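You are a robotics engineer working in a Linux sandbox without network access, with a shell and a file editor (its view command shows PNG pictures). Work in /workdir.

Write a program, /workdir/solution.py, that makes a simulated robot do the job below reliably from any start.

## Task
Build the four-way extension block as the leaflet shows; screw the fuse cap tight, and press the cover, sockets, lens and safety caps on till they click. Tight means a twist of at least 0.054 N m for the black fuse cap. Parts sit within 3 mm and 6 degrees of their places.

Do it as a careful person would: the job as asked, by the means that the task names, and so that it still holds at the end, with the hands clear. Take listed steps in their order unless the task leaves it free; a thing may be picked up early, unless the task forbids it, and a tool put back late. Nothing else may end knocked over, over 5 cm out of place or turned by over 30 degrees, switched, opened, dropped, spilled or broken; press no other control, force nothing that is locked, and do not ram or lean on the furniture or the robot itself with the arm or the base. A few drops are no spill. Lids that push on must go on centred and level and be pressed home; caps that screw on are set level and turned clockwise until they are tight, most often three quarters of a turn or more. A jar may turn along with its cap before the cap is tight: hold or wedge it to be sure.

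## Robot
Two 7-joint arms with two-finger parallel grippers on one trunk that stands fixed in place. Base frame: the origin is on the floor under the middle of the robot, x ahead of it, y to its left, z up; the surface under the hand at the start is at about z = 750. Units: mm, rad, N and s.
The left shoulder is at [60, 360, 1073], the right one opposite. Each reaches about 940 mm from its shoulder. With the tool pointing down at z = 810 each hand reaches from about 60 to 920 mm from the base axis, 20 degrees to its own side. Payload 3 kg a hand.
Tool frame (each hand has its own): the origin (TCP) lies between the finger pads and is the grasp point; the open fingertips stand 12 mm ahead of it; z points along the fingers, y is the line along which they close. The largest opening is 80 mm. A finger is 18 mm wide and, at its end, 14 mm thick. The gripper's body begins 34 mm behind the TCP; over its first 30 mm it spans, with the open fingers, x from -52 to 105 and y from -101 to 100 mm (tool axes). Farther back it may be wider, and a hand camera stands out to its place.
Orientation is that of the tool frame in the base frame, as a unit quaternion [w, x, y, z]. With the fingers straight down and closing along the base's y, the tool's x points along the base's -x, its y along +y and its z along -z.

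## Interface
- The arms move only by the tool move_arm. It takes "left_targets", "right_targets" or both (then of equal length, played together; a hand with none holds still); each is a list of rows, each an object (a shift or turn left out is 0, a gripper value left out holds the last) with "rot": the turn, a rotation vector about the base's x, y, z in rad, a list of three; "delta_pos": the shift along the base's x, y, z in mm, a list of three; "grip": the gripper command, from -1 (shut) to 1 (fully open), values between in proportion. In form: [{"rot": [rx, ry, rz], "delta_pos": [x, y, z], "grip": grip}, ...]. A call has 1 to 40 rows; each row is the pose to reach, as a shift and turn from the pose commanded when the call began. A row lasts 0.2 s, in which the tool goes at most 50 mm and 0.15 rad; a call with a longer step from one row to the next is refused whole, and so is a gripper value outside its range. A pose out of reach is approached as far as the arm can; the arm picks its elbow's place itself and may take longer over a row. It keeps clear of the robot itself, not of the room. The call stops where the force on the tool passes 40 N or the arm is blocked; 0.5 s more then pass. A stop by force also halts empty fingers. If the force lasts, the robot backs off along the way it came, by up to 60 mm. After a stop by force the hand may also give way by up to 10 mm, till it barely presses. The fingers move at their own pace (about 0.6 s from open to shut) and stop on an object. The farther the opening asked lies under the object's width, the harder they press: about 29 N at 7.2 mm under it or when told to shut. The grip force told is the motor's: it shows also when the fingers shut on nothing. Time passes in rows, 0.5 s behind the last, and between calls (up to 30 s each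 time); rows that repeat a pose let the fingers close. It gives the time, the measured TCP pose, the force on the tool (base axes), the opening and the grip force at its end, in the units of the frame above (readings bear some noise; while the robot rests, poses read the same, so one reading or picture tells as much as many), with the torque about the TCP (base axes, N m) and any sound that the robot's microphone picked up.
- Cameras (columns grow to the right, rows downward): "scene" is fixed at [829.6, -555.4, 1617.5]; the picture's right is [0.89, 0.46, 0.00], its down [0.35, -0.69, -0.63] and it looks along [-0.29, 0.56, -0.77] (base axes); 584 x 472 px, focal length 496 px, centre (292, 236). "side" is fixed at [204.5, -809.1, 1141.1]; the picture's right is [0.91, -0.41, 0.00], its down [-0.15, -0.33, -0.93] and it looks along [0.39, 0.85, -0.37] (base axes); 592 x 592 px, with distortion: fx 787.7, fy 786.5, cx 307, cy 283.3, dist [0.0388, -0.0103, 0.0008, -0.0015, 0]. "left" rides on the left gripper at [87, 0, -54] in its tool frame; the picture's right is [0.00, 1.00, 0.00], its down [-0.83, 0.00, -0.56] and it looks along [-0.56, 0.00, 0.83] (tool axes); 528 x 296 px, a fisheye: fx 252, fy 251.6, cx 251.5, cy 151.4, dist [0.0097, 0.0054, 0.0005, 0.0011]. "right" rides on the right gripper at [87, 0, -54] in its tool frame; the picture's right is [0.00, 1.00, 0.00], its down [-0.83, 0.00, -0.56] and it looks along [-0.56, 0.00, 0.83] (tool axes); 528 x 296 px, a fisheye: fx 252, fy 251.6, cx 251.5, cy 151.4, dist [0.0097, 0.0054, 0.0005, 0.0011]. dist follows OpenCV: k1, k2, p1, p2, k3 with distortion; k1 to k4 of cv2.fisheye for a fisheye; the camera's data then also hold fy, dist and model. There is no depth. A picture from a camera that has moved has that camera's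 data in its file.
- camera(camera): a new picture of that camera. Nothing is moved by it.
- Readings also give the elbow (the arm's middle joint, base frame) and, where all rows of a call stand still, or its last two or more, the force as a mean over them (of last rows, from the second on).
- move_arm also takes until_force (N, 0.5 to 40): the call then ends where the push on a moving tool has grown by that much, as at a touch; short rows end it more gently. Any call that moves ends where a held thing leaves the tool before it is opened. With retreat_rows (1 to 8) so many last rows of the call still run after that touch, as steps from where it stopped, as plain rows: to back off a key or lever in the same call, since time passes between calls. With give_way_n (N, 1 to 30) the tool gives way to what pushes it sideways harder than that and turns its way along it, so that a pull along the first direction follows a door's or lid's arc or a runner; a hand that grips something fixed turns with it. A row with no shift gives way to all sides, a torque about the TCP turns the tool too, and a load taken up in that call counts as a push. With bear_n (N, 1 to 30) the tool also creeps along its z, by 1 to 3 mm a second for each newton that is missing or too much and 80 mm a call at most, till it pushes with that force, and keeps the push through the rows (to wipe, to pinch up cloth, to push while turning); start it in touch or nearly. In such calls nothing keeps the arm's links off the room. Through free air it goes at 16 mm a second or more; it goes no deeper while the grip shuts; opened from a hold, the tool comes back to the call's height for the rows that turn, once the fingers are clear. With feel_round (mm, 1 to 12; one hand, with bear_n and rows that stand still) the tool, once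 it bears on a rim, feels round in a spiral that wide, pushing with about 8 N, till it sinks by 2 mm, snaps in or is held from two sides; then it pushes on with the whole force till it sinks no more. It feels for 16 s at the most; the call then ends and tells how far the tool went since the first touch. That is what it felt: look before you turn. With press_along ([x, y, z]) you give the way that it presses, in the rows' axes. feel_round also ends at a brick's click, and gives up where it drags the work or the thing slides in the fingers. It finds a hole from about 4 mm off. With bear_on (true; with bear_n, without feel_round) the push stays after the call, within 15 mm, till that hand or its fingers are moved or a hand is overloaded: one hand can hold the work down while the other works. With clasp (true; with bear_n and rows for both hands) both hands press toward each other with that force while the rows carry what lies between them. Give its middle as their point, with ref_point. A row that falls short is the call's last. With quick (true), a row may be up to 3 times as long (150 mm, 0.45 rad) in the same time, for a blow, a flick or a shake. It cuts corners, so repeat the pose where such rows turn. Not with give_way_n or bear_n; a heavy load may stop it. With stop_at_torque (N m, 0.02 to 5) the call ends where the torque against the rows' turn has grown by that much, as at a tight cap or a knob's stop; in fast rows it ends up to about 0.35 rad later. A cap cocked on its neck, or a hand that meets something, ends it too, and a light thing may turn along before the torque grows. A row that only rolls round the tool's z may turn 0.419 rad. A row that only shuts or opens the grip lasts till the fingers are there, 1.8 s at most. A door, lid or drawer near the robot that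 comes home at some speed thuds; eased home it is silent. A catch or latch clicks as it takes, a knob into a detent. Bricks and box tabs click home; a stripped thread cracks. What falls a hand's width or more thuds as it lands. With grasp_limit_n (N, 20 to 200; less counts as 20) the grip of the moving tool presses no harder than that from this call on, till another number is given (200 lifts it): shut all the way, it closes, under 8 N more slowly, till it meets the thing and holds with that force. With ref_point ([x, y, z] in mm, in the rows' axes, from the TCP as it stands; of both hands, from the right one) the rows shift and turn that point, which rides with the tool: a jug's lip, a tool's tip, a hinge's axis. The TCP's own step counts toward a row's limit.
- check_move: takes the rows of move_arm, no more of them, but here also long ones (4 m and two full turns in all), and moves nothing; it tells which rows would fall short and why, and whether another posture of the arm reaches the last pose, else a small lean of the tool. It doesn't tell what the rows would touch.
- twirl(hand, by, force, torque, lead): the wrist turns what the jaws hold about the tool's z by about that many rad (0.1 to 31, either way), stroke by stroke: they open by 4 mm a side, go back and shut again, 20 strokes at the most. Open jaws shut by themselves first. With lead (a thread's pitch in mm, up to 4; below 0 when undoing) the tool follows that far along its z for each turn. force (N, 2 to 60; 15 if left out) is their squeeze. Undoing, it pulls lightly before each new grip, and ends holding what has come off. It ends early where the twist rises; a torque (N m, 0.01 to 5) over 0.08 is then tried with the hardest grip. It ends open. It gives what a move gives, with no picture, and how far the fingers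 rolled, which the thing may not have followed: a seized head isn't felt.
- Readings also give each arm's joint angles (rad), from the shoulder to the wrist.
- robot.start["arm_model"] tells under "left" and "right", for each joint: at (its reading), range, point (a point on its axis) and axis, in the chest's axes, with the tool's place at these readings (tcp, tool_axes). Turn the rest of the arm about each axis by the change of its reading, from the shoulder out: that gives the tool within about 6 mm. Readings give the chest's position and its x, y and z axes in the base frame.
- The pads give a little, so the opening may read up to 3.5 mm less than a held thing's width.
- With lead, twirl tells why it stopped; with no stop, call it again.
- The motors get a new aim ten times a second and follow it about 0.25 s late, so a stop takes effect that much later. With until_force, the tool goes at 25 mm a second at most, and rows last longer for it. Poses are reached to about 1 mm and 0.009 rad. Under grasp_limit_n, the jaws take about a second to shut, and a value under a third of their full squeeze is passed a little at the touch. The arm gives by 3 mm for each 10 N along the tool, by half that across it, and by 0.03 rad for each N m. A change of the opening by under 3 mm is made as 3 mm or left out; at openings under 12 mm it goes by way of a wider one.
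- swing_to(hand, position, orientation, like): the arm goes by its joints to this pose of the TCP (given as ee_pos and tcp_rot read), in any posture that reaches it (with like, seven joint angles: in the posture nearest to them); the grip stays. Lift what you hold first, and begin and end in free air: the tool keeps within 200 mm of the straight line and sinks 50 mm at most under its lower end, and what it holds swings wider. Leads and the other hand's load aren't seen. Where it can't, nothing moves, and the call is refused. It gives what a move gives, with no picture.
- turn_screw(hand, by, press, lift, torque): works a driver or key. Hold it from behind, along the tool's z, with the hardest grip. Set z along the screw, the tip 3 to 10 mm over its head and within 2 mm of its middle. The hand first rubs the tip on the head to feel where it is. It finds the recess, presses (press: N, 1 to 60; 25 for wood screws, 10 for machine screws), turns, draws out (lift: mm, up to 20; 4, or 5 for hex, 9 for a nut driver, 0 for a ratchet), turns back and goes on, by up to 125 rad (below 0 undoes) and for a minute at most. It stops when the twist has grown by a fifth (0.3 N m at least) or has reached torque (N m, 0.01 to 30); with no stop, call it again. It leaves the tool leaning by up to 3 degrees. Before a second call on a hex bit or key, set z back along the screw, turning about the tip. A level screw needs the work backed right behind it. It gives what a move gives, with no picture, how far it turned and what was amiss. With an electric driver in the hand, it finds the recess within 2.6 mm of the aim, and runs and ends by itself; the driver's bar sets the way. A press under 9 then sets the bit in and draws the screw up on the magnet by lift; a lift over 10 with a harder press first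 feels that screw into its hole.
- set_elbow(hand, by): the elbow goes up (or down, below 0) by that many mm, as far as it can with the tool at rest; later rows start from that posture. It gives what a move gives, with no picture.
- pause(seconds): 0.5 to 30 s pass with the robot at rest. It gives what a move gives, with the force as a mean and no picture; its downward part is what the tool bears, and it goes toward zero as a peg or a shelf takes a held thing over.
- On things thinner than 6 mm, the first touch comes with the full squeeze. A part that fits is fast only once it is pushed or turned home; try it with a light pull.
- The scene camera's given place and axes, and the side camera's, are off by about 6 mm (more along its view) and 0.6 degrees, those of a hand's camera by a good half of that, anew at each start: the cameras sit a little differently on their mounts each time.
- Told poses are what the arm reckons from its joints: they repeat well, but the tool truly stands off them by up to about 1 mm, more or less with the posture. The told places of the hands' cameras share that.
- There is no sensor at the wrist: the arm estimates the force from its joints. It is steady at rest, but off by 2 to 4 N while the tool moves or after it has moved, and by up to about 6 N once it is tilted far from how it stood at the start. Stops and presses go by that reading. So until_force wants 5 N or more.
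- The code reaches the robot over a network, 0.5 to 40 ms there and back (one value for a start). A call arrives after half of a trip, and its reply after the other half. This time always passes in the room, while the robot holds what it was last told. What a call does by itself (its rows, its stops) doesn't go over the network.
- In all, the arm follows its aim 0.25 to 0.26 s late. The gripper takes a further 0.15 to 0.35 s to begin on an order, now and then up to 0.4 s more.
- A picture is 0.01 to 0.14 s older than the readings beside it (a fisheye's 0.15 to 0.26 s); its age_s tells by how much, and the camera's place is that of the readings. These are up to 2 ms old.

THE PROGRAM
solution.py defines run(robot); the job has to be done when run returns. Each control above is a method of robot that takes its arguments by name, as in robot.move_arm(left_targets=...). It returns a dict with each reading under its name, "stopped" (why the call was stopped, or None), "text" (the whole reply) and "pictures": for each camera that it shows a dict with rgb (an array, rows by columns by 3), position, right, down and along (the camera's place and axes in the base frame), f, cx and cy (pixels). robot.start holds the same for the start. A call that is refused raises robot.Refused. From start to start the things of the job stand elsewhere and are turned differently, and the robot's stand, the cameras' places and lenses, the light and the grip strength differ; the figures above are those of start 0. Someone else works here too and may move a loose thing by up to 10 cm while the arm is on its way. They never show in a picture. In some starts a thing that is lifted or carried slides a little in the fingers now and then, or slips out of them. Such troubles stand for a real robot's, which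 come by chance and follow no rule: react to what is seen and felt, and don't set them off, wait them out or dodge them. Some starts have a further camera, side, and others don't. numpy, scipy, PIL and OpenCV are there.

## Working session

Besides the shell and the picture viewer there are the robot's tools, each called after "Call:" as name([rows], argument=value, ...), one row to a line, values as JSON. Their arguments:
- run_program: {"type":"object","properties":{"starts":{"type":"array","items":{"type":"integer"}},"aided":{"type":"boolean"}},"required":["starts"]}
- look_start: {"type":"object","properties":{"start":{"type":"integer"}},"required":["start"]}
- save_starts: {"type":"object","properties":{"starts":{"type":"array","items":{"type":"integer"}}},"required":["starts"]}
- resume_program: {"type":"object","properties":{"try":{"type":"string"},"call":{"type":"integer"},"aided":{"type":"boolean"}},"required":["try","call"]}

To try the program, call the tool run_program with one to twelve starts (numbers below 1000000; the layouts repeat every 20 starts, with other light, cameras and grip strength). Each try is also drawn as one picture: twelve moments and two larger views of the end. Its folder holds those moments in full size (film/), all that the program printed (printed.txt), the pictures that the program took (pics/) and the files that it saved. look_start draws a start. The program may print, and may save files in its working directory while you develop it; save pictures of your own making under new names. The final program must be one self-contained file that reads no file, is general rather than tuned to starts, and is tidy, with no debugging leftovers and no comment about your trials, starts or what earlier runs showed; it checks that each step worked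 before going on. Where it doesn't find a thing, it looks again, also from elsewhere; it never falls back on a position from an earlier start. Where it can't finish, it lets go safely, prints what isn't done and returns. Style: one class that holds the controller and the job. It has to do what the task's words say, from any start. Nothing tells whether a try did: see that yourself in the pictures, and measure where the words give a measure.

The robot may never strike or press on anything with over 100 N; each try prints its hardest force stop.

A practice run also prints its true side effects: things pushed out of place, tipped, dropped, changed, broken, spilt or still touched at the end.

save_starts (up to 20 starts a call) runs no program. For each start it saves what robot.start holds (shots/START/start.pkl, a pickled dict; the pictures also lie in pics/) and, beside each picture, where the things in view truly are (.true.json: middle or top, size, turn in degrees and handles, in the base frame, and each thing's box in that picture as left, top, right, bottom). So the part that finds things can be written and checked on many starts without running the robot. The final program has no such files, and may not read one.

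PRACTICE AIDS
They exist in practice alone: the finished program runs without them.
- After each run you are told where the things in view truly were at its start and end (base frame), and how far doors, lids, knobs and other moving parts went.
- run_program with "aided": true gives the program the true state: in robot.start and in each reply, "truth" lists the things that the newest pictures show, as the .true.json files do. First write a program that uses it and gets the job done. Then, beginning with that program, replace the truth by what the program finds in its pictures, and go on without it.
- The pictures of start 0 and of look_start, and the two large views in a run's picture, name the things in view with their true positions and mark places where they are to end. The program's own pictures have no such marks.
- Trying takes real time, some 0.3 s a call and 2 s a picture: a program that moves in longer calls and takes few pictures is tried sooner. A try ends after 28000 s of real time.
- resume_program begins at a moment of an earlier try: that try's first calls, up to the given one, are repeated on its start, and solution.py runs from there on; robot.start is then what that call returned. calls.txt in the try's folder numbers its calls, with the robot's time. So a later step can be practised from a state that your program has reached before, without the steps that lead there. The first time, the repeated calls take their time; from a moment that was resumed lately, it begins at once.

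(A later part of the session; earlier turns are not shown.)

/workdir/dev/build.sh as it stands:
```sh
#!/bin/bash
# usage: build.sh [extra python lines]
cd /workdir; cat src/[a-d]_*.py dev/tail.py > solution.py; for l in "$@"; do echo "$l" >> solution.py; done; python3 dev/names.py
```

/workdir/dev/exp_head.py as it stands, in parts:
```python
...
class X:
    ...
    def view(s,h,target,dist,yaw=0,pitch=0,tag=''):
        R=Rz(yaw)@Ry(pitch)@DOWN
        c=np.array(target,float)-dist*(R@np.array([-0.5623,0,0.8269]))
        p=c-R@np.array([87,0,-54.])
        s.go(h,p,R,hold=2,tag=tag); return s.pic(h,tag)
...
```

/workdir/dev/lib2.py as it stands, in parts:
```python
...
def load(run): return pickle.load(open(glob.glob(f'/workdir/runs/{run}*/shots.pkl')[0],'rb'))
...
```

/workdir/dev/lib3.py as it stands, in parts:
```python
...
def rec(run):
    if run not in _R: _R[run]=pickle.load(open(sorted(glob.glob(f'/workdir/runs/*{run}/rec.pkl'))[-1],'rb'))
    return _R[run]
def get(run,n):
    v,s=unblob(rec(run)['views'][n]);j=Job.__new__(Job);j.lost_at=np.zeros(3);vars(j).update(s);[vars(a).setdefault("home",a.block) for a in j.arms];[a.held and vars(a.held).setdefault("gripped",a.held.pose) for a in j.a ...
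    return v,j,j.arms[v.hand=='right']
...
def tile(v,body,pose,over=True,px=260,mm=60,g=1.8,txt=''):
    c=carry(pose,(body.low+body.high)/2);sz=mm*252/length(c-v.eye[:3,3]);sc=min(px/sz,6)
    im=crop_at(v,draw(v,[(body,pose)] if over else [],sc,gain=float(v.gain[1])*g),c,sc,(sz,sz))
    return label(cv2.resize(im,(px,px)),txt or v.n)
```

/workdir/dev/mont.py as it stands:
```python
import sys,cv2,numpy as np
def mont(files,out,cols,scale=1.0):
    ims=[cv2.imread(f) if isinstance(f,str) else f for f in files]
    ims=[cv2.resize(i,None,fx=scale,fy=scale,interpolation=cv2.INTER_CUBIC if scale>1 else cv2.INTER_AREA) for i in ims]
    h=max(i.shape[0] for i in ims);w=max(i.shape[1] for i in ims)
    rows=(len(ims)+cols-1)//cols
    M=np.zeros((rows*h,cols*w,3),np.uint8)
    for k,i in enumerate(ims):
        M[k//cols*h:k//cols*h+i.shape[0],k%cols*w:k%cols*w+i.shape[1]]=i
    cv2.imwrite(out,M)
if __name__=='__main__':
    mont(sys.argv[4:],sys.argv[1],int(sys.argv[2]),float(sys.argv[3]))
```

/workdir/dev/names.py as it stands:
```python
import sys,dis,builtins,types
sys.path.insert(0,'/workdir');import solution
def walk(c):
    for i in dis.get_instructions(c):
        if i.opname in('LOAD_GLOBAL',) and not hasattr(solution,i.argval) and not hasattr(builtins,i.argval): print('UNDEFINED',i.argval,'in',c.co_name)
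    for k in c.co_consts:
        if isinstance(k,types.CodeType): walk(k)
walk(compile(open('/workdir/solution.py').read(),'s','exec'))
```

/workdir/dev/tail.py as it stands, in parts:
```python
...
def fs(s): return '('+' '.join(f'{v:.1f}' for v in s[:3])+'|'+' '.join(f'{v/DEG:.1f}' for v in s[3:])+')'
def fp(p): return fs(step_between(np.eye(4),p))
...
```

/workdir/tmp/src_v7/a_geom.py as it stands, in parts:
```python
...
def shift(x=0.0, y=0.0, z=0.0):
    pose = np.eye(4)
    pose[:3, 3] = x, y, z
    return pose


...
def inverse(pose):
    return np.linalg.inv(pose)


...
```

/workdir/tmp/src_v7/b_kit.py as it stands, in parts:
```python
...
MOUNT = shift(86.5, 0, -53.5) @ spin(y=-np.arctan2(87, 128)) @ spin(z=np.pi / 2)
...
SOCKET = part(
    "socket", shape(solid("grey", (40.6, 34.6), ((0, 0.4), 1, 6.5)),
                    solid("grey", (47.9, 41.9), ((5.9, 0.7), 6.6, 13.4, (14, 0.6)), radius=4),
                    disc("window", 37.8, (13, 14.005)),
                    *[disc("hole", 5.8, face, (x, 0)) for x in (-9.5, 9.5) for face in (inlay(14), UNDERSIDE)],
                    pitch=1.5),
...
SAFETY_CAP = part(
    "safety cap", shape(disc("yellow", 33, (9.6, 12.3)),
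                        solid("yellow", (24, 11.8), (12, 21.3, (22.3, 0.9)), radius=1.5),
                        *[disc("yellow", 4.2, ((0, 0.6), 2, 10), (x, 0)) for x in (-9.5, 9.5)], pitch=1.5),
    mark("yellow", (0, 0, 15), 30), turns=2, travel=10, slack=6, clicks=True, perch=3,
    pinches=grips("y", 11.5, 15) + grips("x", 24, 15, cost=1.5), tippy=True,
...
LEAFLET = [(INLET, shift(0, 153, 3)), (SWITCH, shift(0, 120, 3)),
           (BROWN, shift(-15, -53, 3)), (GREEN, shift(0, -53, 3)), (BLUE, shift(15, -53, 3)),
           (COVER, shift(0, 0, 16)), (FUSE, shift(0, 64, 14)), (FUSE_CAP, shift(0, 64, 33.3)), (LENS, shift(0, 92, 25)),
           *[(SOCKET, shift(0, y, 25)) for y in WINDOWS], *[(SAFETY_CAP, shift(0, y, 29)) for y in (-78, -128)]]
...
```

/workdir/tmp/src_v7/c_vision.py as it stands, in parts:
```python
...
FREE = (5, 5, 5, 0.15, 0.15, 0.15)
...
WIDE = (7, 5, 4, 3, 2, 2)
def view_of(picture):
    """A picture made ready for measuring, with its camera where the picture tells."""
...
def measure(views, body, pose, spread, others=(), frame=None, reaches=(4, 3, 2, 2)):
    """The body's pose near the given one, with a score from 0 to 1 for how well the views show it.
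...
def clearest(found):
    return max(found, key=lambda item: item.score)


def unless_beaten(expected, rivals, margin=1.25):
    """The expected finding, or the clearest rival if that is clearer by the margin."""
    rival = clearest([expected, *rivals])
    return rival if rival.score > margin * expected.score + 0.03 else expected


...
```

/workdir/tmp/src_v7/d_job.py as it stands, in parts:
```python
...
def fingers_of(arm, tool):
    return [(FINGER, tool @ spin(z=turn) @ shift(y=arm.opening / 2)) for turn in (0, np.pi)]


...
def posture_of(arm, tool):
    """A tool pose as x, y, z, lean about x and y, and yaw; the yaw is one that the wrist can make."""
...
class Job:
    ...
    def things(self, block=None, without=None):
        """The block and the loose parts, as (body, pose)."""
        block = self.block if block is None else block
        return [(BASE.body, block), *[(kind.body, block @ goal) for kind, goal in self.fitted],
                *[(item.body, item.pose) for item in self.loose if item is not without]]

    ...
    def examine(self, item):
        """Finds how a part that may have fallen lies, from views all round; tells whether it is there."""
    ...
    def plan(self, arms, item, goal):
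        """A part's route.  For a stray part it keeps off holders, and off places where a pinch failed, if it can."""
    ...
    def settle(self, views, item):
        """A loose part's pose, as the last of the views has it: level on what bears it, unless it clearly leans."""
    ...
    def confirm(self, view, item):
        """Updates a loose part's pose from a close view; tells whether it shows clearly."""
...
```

View /workdir/tmp/m.png

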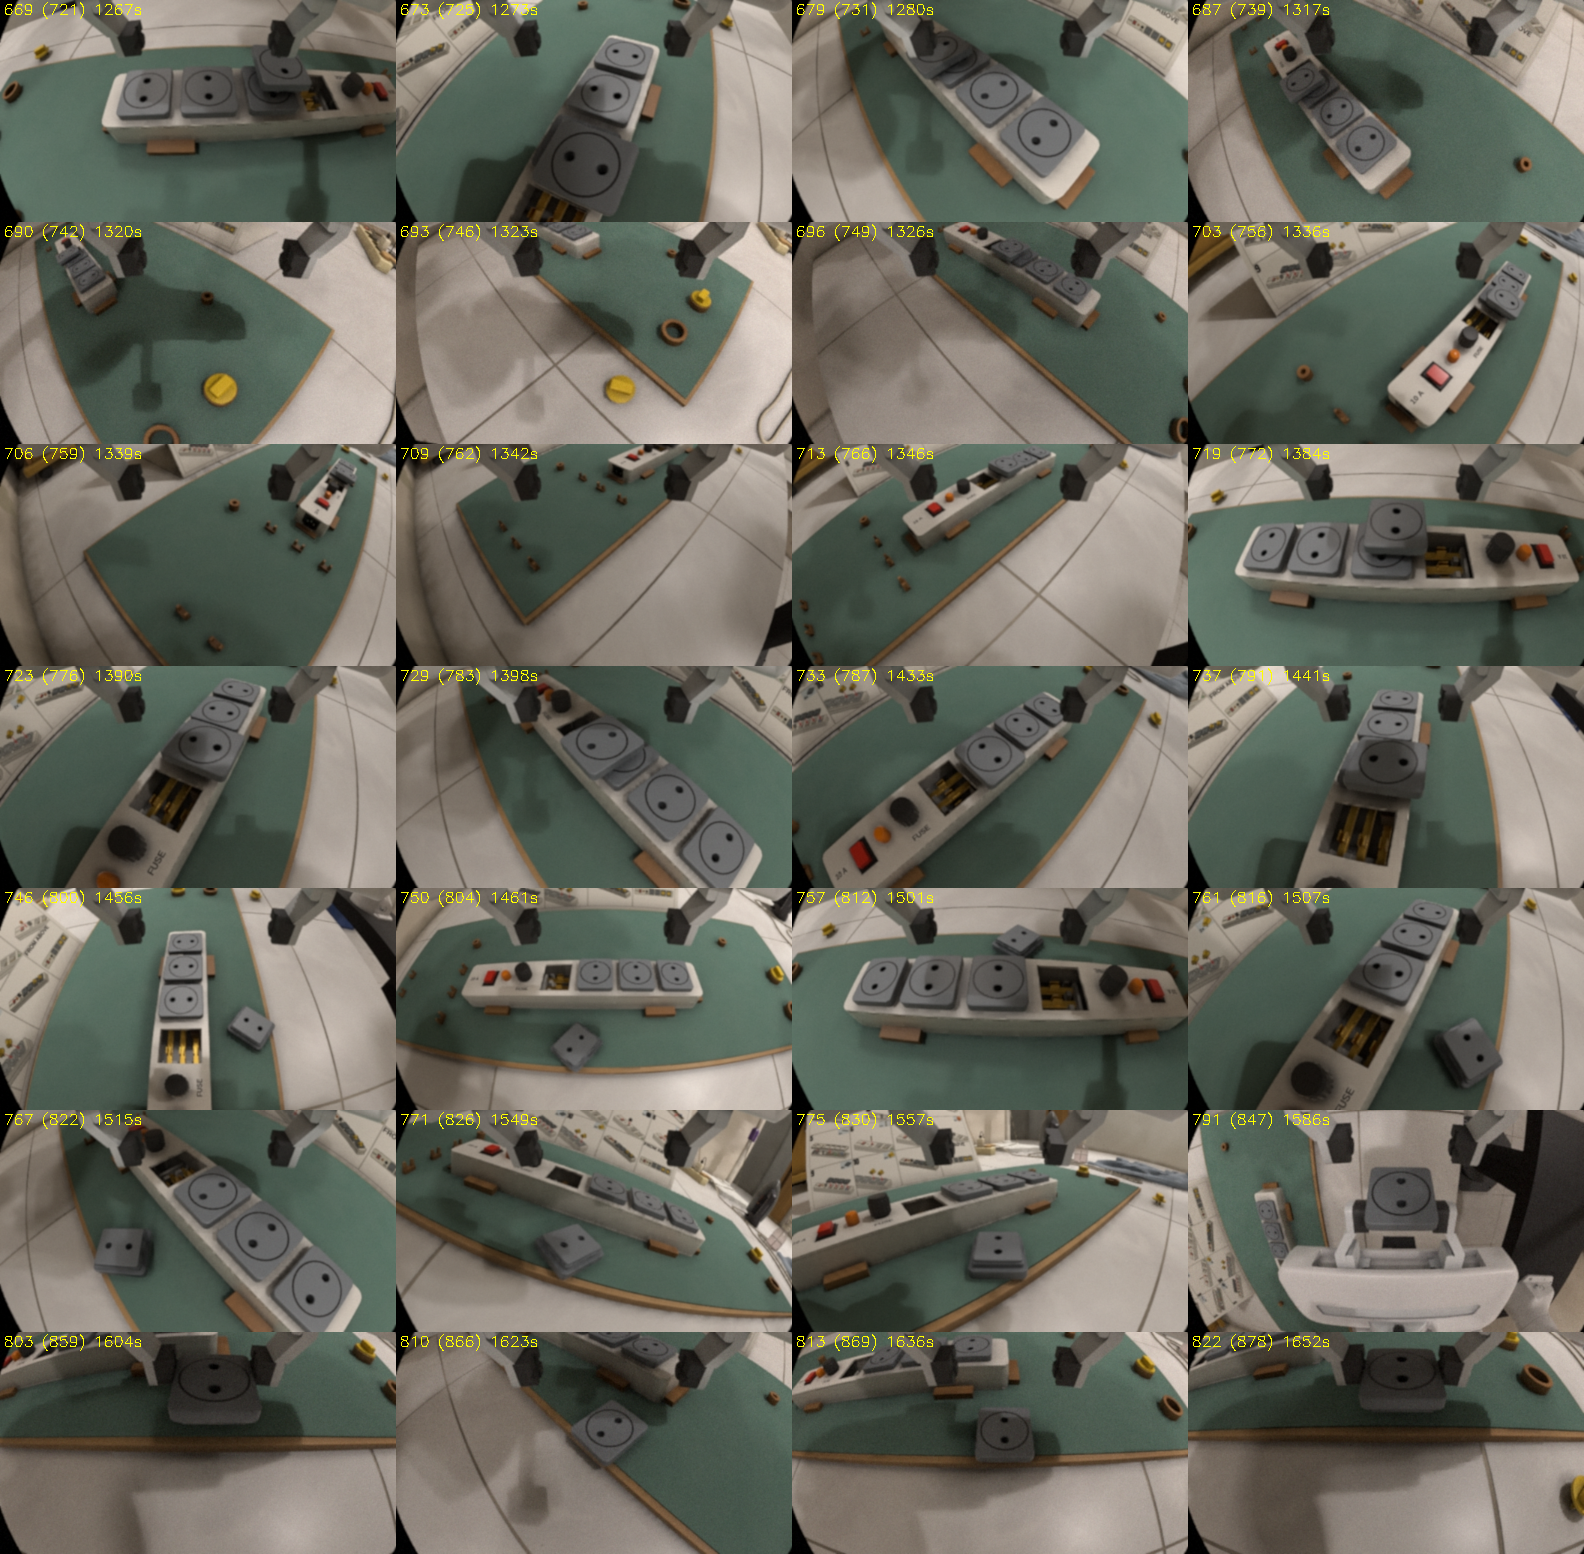

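```bash
cd /workdir; sed -n '737,746p' runs/039_start2008/calls.txt | tr '\n' ';'; dev/build.sh "LIMIT=1300"
```

```text
737 1440.8 s camera;738 1447.4 s move_arm;739 1448.1 s move_arm;740 1449.8 s move_arm;741 1450.9 s move_arm;742 1452.9 s move_arm;743 1453.8 s move_arm;744 1455.4 s move_arm;745 1456.4 s pause;746 1456.4 s camera;
```

Call:
run_program(starts=[2008], aided=true)

```text
start 2008: the program ran to its end; ended at 1382 s after 672 calls; force stops 0; side effects: none; picture: runs/040_start2008/film.png
truly, at the start (base frame, mm): black mains inlet middle [836.0, 585.0, 773.0], turned -138.0 degrees; brown contact rail middle [675.0, 455.0, 778.0], turned -90.0 degrees; green contact rail middle [725.0, 455.0, 778.0], turned -90.0 degrees; blue contact rail middle [775.0, 455.0, 778.0], turned -90.0 degrees; red push switch middle [845.0, 425.0, 779.0], turned -90.0 degrees; cartridge fuse middle [845.0, 370.0, 778.0], turned -90.0 degrees; white extension block cover middle [840.0, 150.0, 769.0], turned -90.0 degrees; black fuse cap middle [850.0, -70.0, 770.0], turned -90.0 degrees; orange pilot lens middle [850.0, -125.0, 777.0], turned -90.0 degrees; grey socket insert middle [596.0, -8.0, 759.0], turned -101.0 degrees; grey socket insert middle [685.0, -155.0, 769.0], turned -90.0 degrees; grey socket insert middle [767.0, -80.0, 769.0], turned -90.0 degrees; grey socket insert middle [767.0, -155.0, 769.0], turned -90.0 degrees; yellow safety cap middle [584.0, -230.0, 762.0], turned -152.0 degrees; yellow safety cap middle [767.0, -230.0, 776.0], turned -90.0 degrees; grey trousers middle [594.0, -793.0, 764.0], its own corners (two of the hem, then the upper outer ends) [[372.0, -1060.0, 752.0], [568.0, -1222.0, 756.0], [804.0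, -852.0, 756.0], [932.0, -576.0, 756.0]], the middle of its top edge [884.0, -745.0, 752.0], 54% lying open
truly, at the end (base frame, mm): black mains inlet middle [731.0, 303.0, 776.0], turned -91.0 degrees; brown contact rail middle [715.0, 97.0, 775.0], turned -90.0 degrees; green contact rail middle [730.0, 97.0, 775.0], turned -90.0 degrees; blue contact rail middle [745.0, 96.0, 775.0], turned -90.0 degrees; red push switch middle [731.0, 269.0, 782.0], turned 90.0 degrees; cartridge fuse middle [730.0, 214.0, 792.0], turned -106.0 degrees; white extension block cover middle [730.0, 150.0, 786.0], turned -90.0 degrees; black fuse cap middle [730.0, 214.0, 804.0], turned 135.0 degrees; orange pilot lens middle [898.0, -191.0, 769.0], turned -78.0 degrees; grey socket insert middle [596.0, -8.0, 759.0], turned -101.0 degrees; grey socket insert middle [685.0, -155.0, 769.0], turned -90.0 degrees; grey socket insert middle [767.0, -80.0, 769.0], turned -90.0 degrees; grey socket insert middle [767.0, -155.0, 769.0], turned -90.0 degrees; yellow safety cap middle [584.0, -230.0, 762.0], turned -152.0 degrees; yellow safety cap middle [767.0, -230.0, 776.0], turned -90.0 degrees
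truly, parts that move: top left built-in cupboard drawer slides from 0 (shut) to 353 (open) mm: 0 at the start, 0 to 0 on the way, 0 at the end
Stopped: the lens could not be fitted. Not fitted: lens, socket, socket, socket, socket, safety cap, safety cap.
```

```bash
cd /workdir; cp tmp/final_v2.py solution.py; python3 dev/ev.py 040
```

```text
2008 E426 bluerail4:slid@214(0.5 0.0 2.0|0.0 0.0 -0.1) | fusecap7:relay@289,yaw@[135.0] | lens8:relay@352,LOST@358,examx7@382
```

```bash
cd /workdir/dev; export OMP_NUM_THREADS=1; tail -1 ../runs/040_start2008/log.txt; cat > r2008.py <<'E'
from lib3 import *
import lib3
ns=sorted(rec('040_start2008')['views'])
v0,j,_=get('040_start2008',ns[-1])
R='/workdir/runs/039_start2008/pics/'
def pic(n):
    f=glob.glob(R+f'{n}_*.png')[0];d=json.load(open(f[:-4]+'.json'));d['rgb']=cv2.imread(f)[...,::-1]
    arm=j.arms['right' in f];view=view_of(d);view.tool=view.eye@inverse(MOUNT);view.eye=view.tool@arm.mount;view.gain=arm.gain
    arm.opening=80;view.screens=fingers_of(arm,view.tool);view.n=n;view.truth=None;return view
j.fitted=LEAFLET[:12];j.loose=[i for i in j.loose if i.kind is SAFETY_CAP]
if __name__=='__main__':
    ims=[]
    V=[pic(n) for n in (772,776,783,787,791)]
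    for v in V: print(v.n,fs(posture_of(j.arms[0],v.tool)))
    others=j.things()
    best=clearest(measure(V,SOCKET.body,j.block@shift(x,y,39),FREE,others,reaches=WIDE*2) for x in (-15,-8,0) for y in (-25,-18,-10))
    print('true',fp(best.pose),best.score)
    c=V[1].tool[:3,3]-(0,0,45)
    it=Record(kind=SOCKET,body=SOCKET.body,pose=shift(*c-(0,0,7)),views=[])
    q=list(V[:3]);j.look_from=lambda *a:q.pop(0)
    print(j.examine(it),fp(it.pose));known=it.pose;j.loose.append(it)
    print(j.confirm(V[3],it),fp(it.pose))
    s=j.settle(V[3:],it);print(s.score,fp(s.pose))
    it.pose=known;s2=j.settle(V,it);print(s2.score,fp(s2.pose))
    it.pose=unless_beaten(s2,[s]).pose
    w=j.plan(j.arms[:1],it,LEAFLET[12][1]);print(w.cost,w.final,w.grip.width,fs(posture_of(w.arm,w.source@w.grip.frame)))
    mont([tile(v,SOCKET.body,it.pose,mm=90,g=1.3) for v in V],'/workdir/tmp/m.png',5)
E
timeout 500 python3 r2008.py
```

```text
[672] END cpu 524
772 (717.8 130.1 850.0|0.4 -0.0 -178.7)
776 (718.7 129.2 850.4|0.1 -0.4 -64.6)
783 (718.8 130.8 849.9|0.2 -0.1 50.4)
787 (713.3 131.5 872.5|0.2 4.9 -45.9)
791 (718.3 113.3 848.1|-4.7 -0.6 -81.1)
true (719.2 131.7 800.8|1.2 0.4 -0.5) 0.5519997522400178
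True (719.3 131.8 800.8|1.1 0.5 -0.6)
True (719.1 131.5 800.8|1.1 0.5 -0.7)
0.4430393342941068 (719.1 131.1 800.5|0.5 0.4 -0.6)
0.42115625072953683 (719.1 131.5 800.8|1.2 0.4 -0.8)
0.7410790660489506 True 48 (719.2 131.1 820.3|1.2 0.4 -90.8)
```

View /workdir/tmp/m.png

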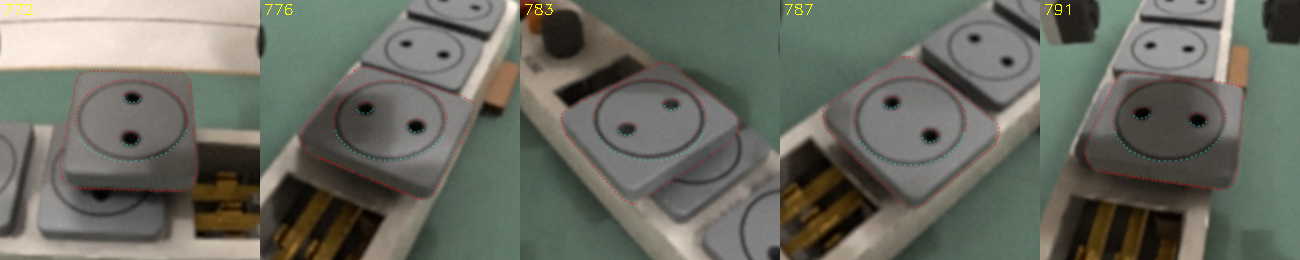

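```bash
cd /workdir; cmp solution.py tmp/final_v2.py && echo same; wc -l solution.py; ls; ls tries 2>/dev/null | tail -30
```

```text
same
1536 solution.py
dev
pics
runs
shots
solution.py
src
start0
tmp
```

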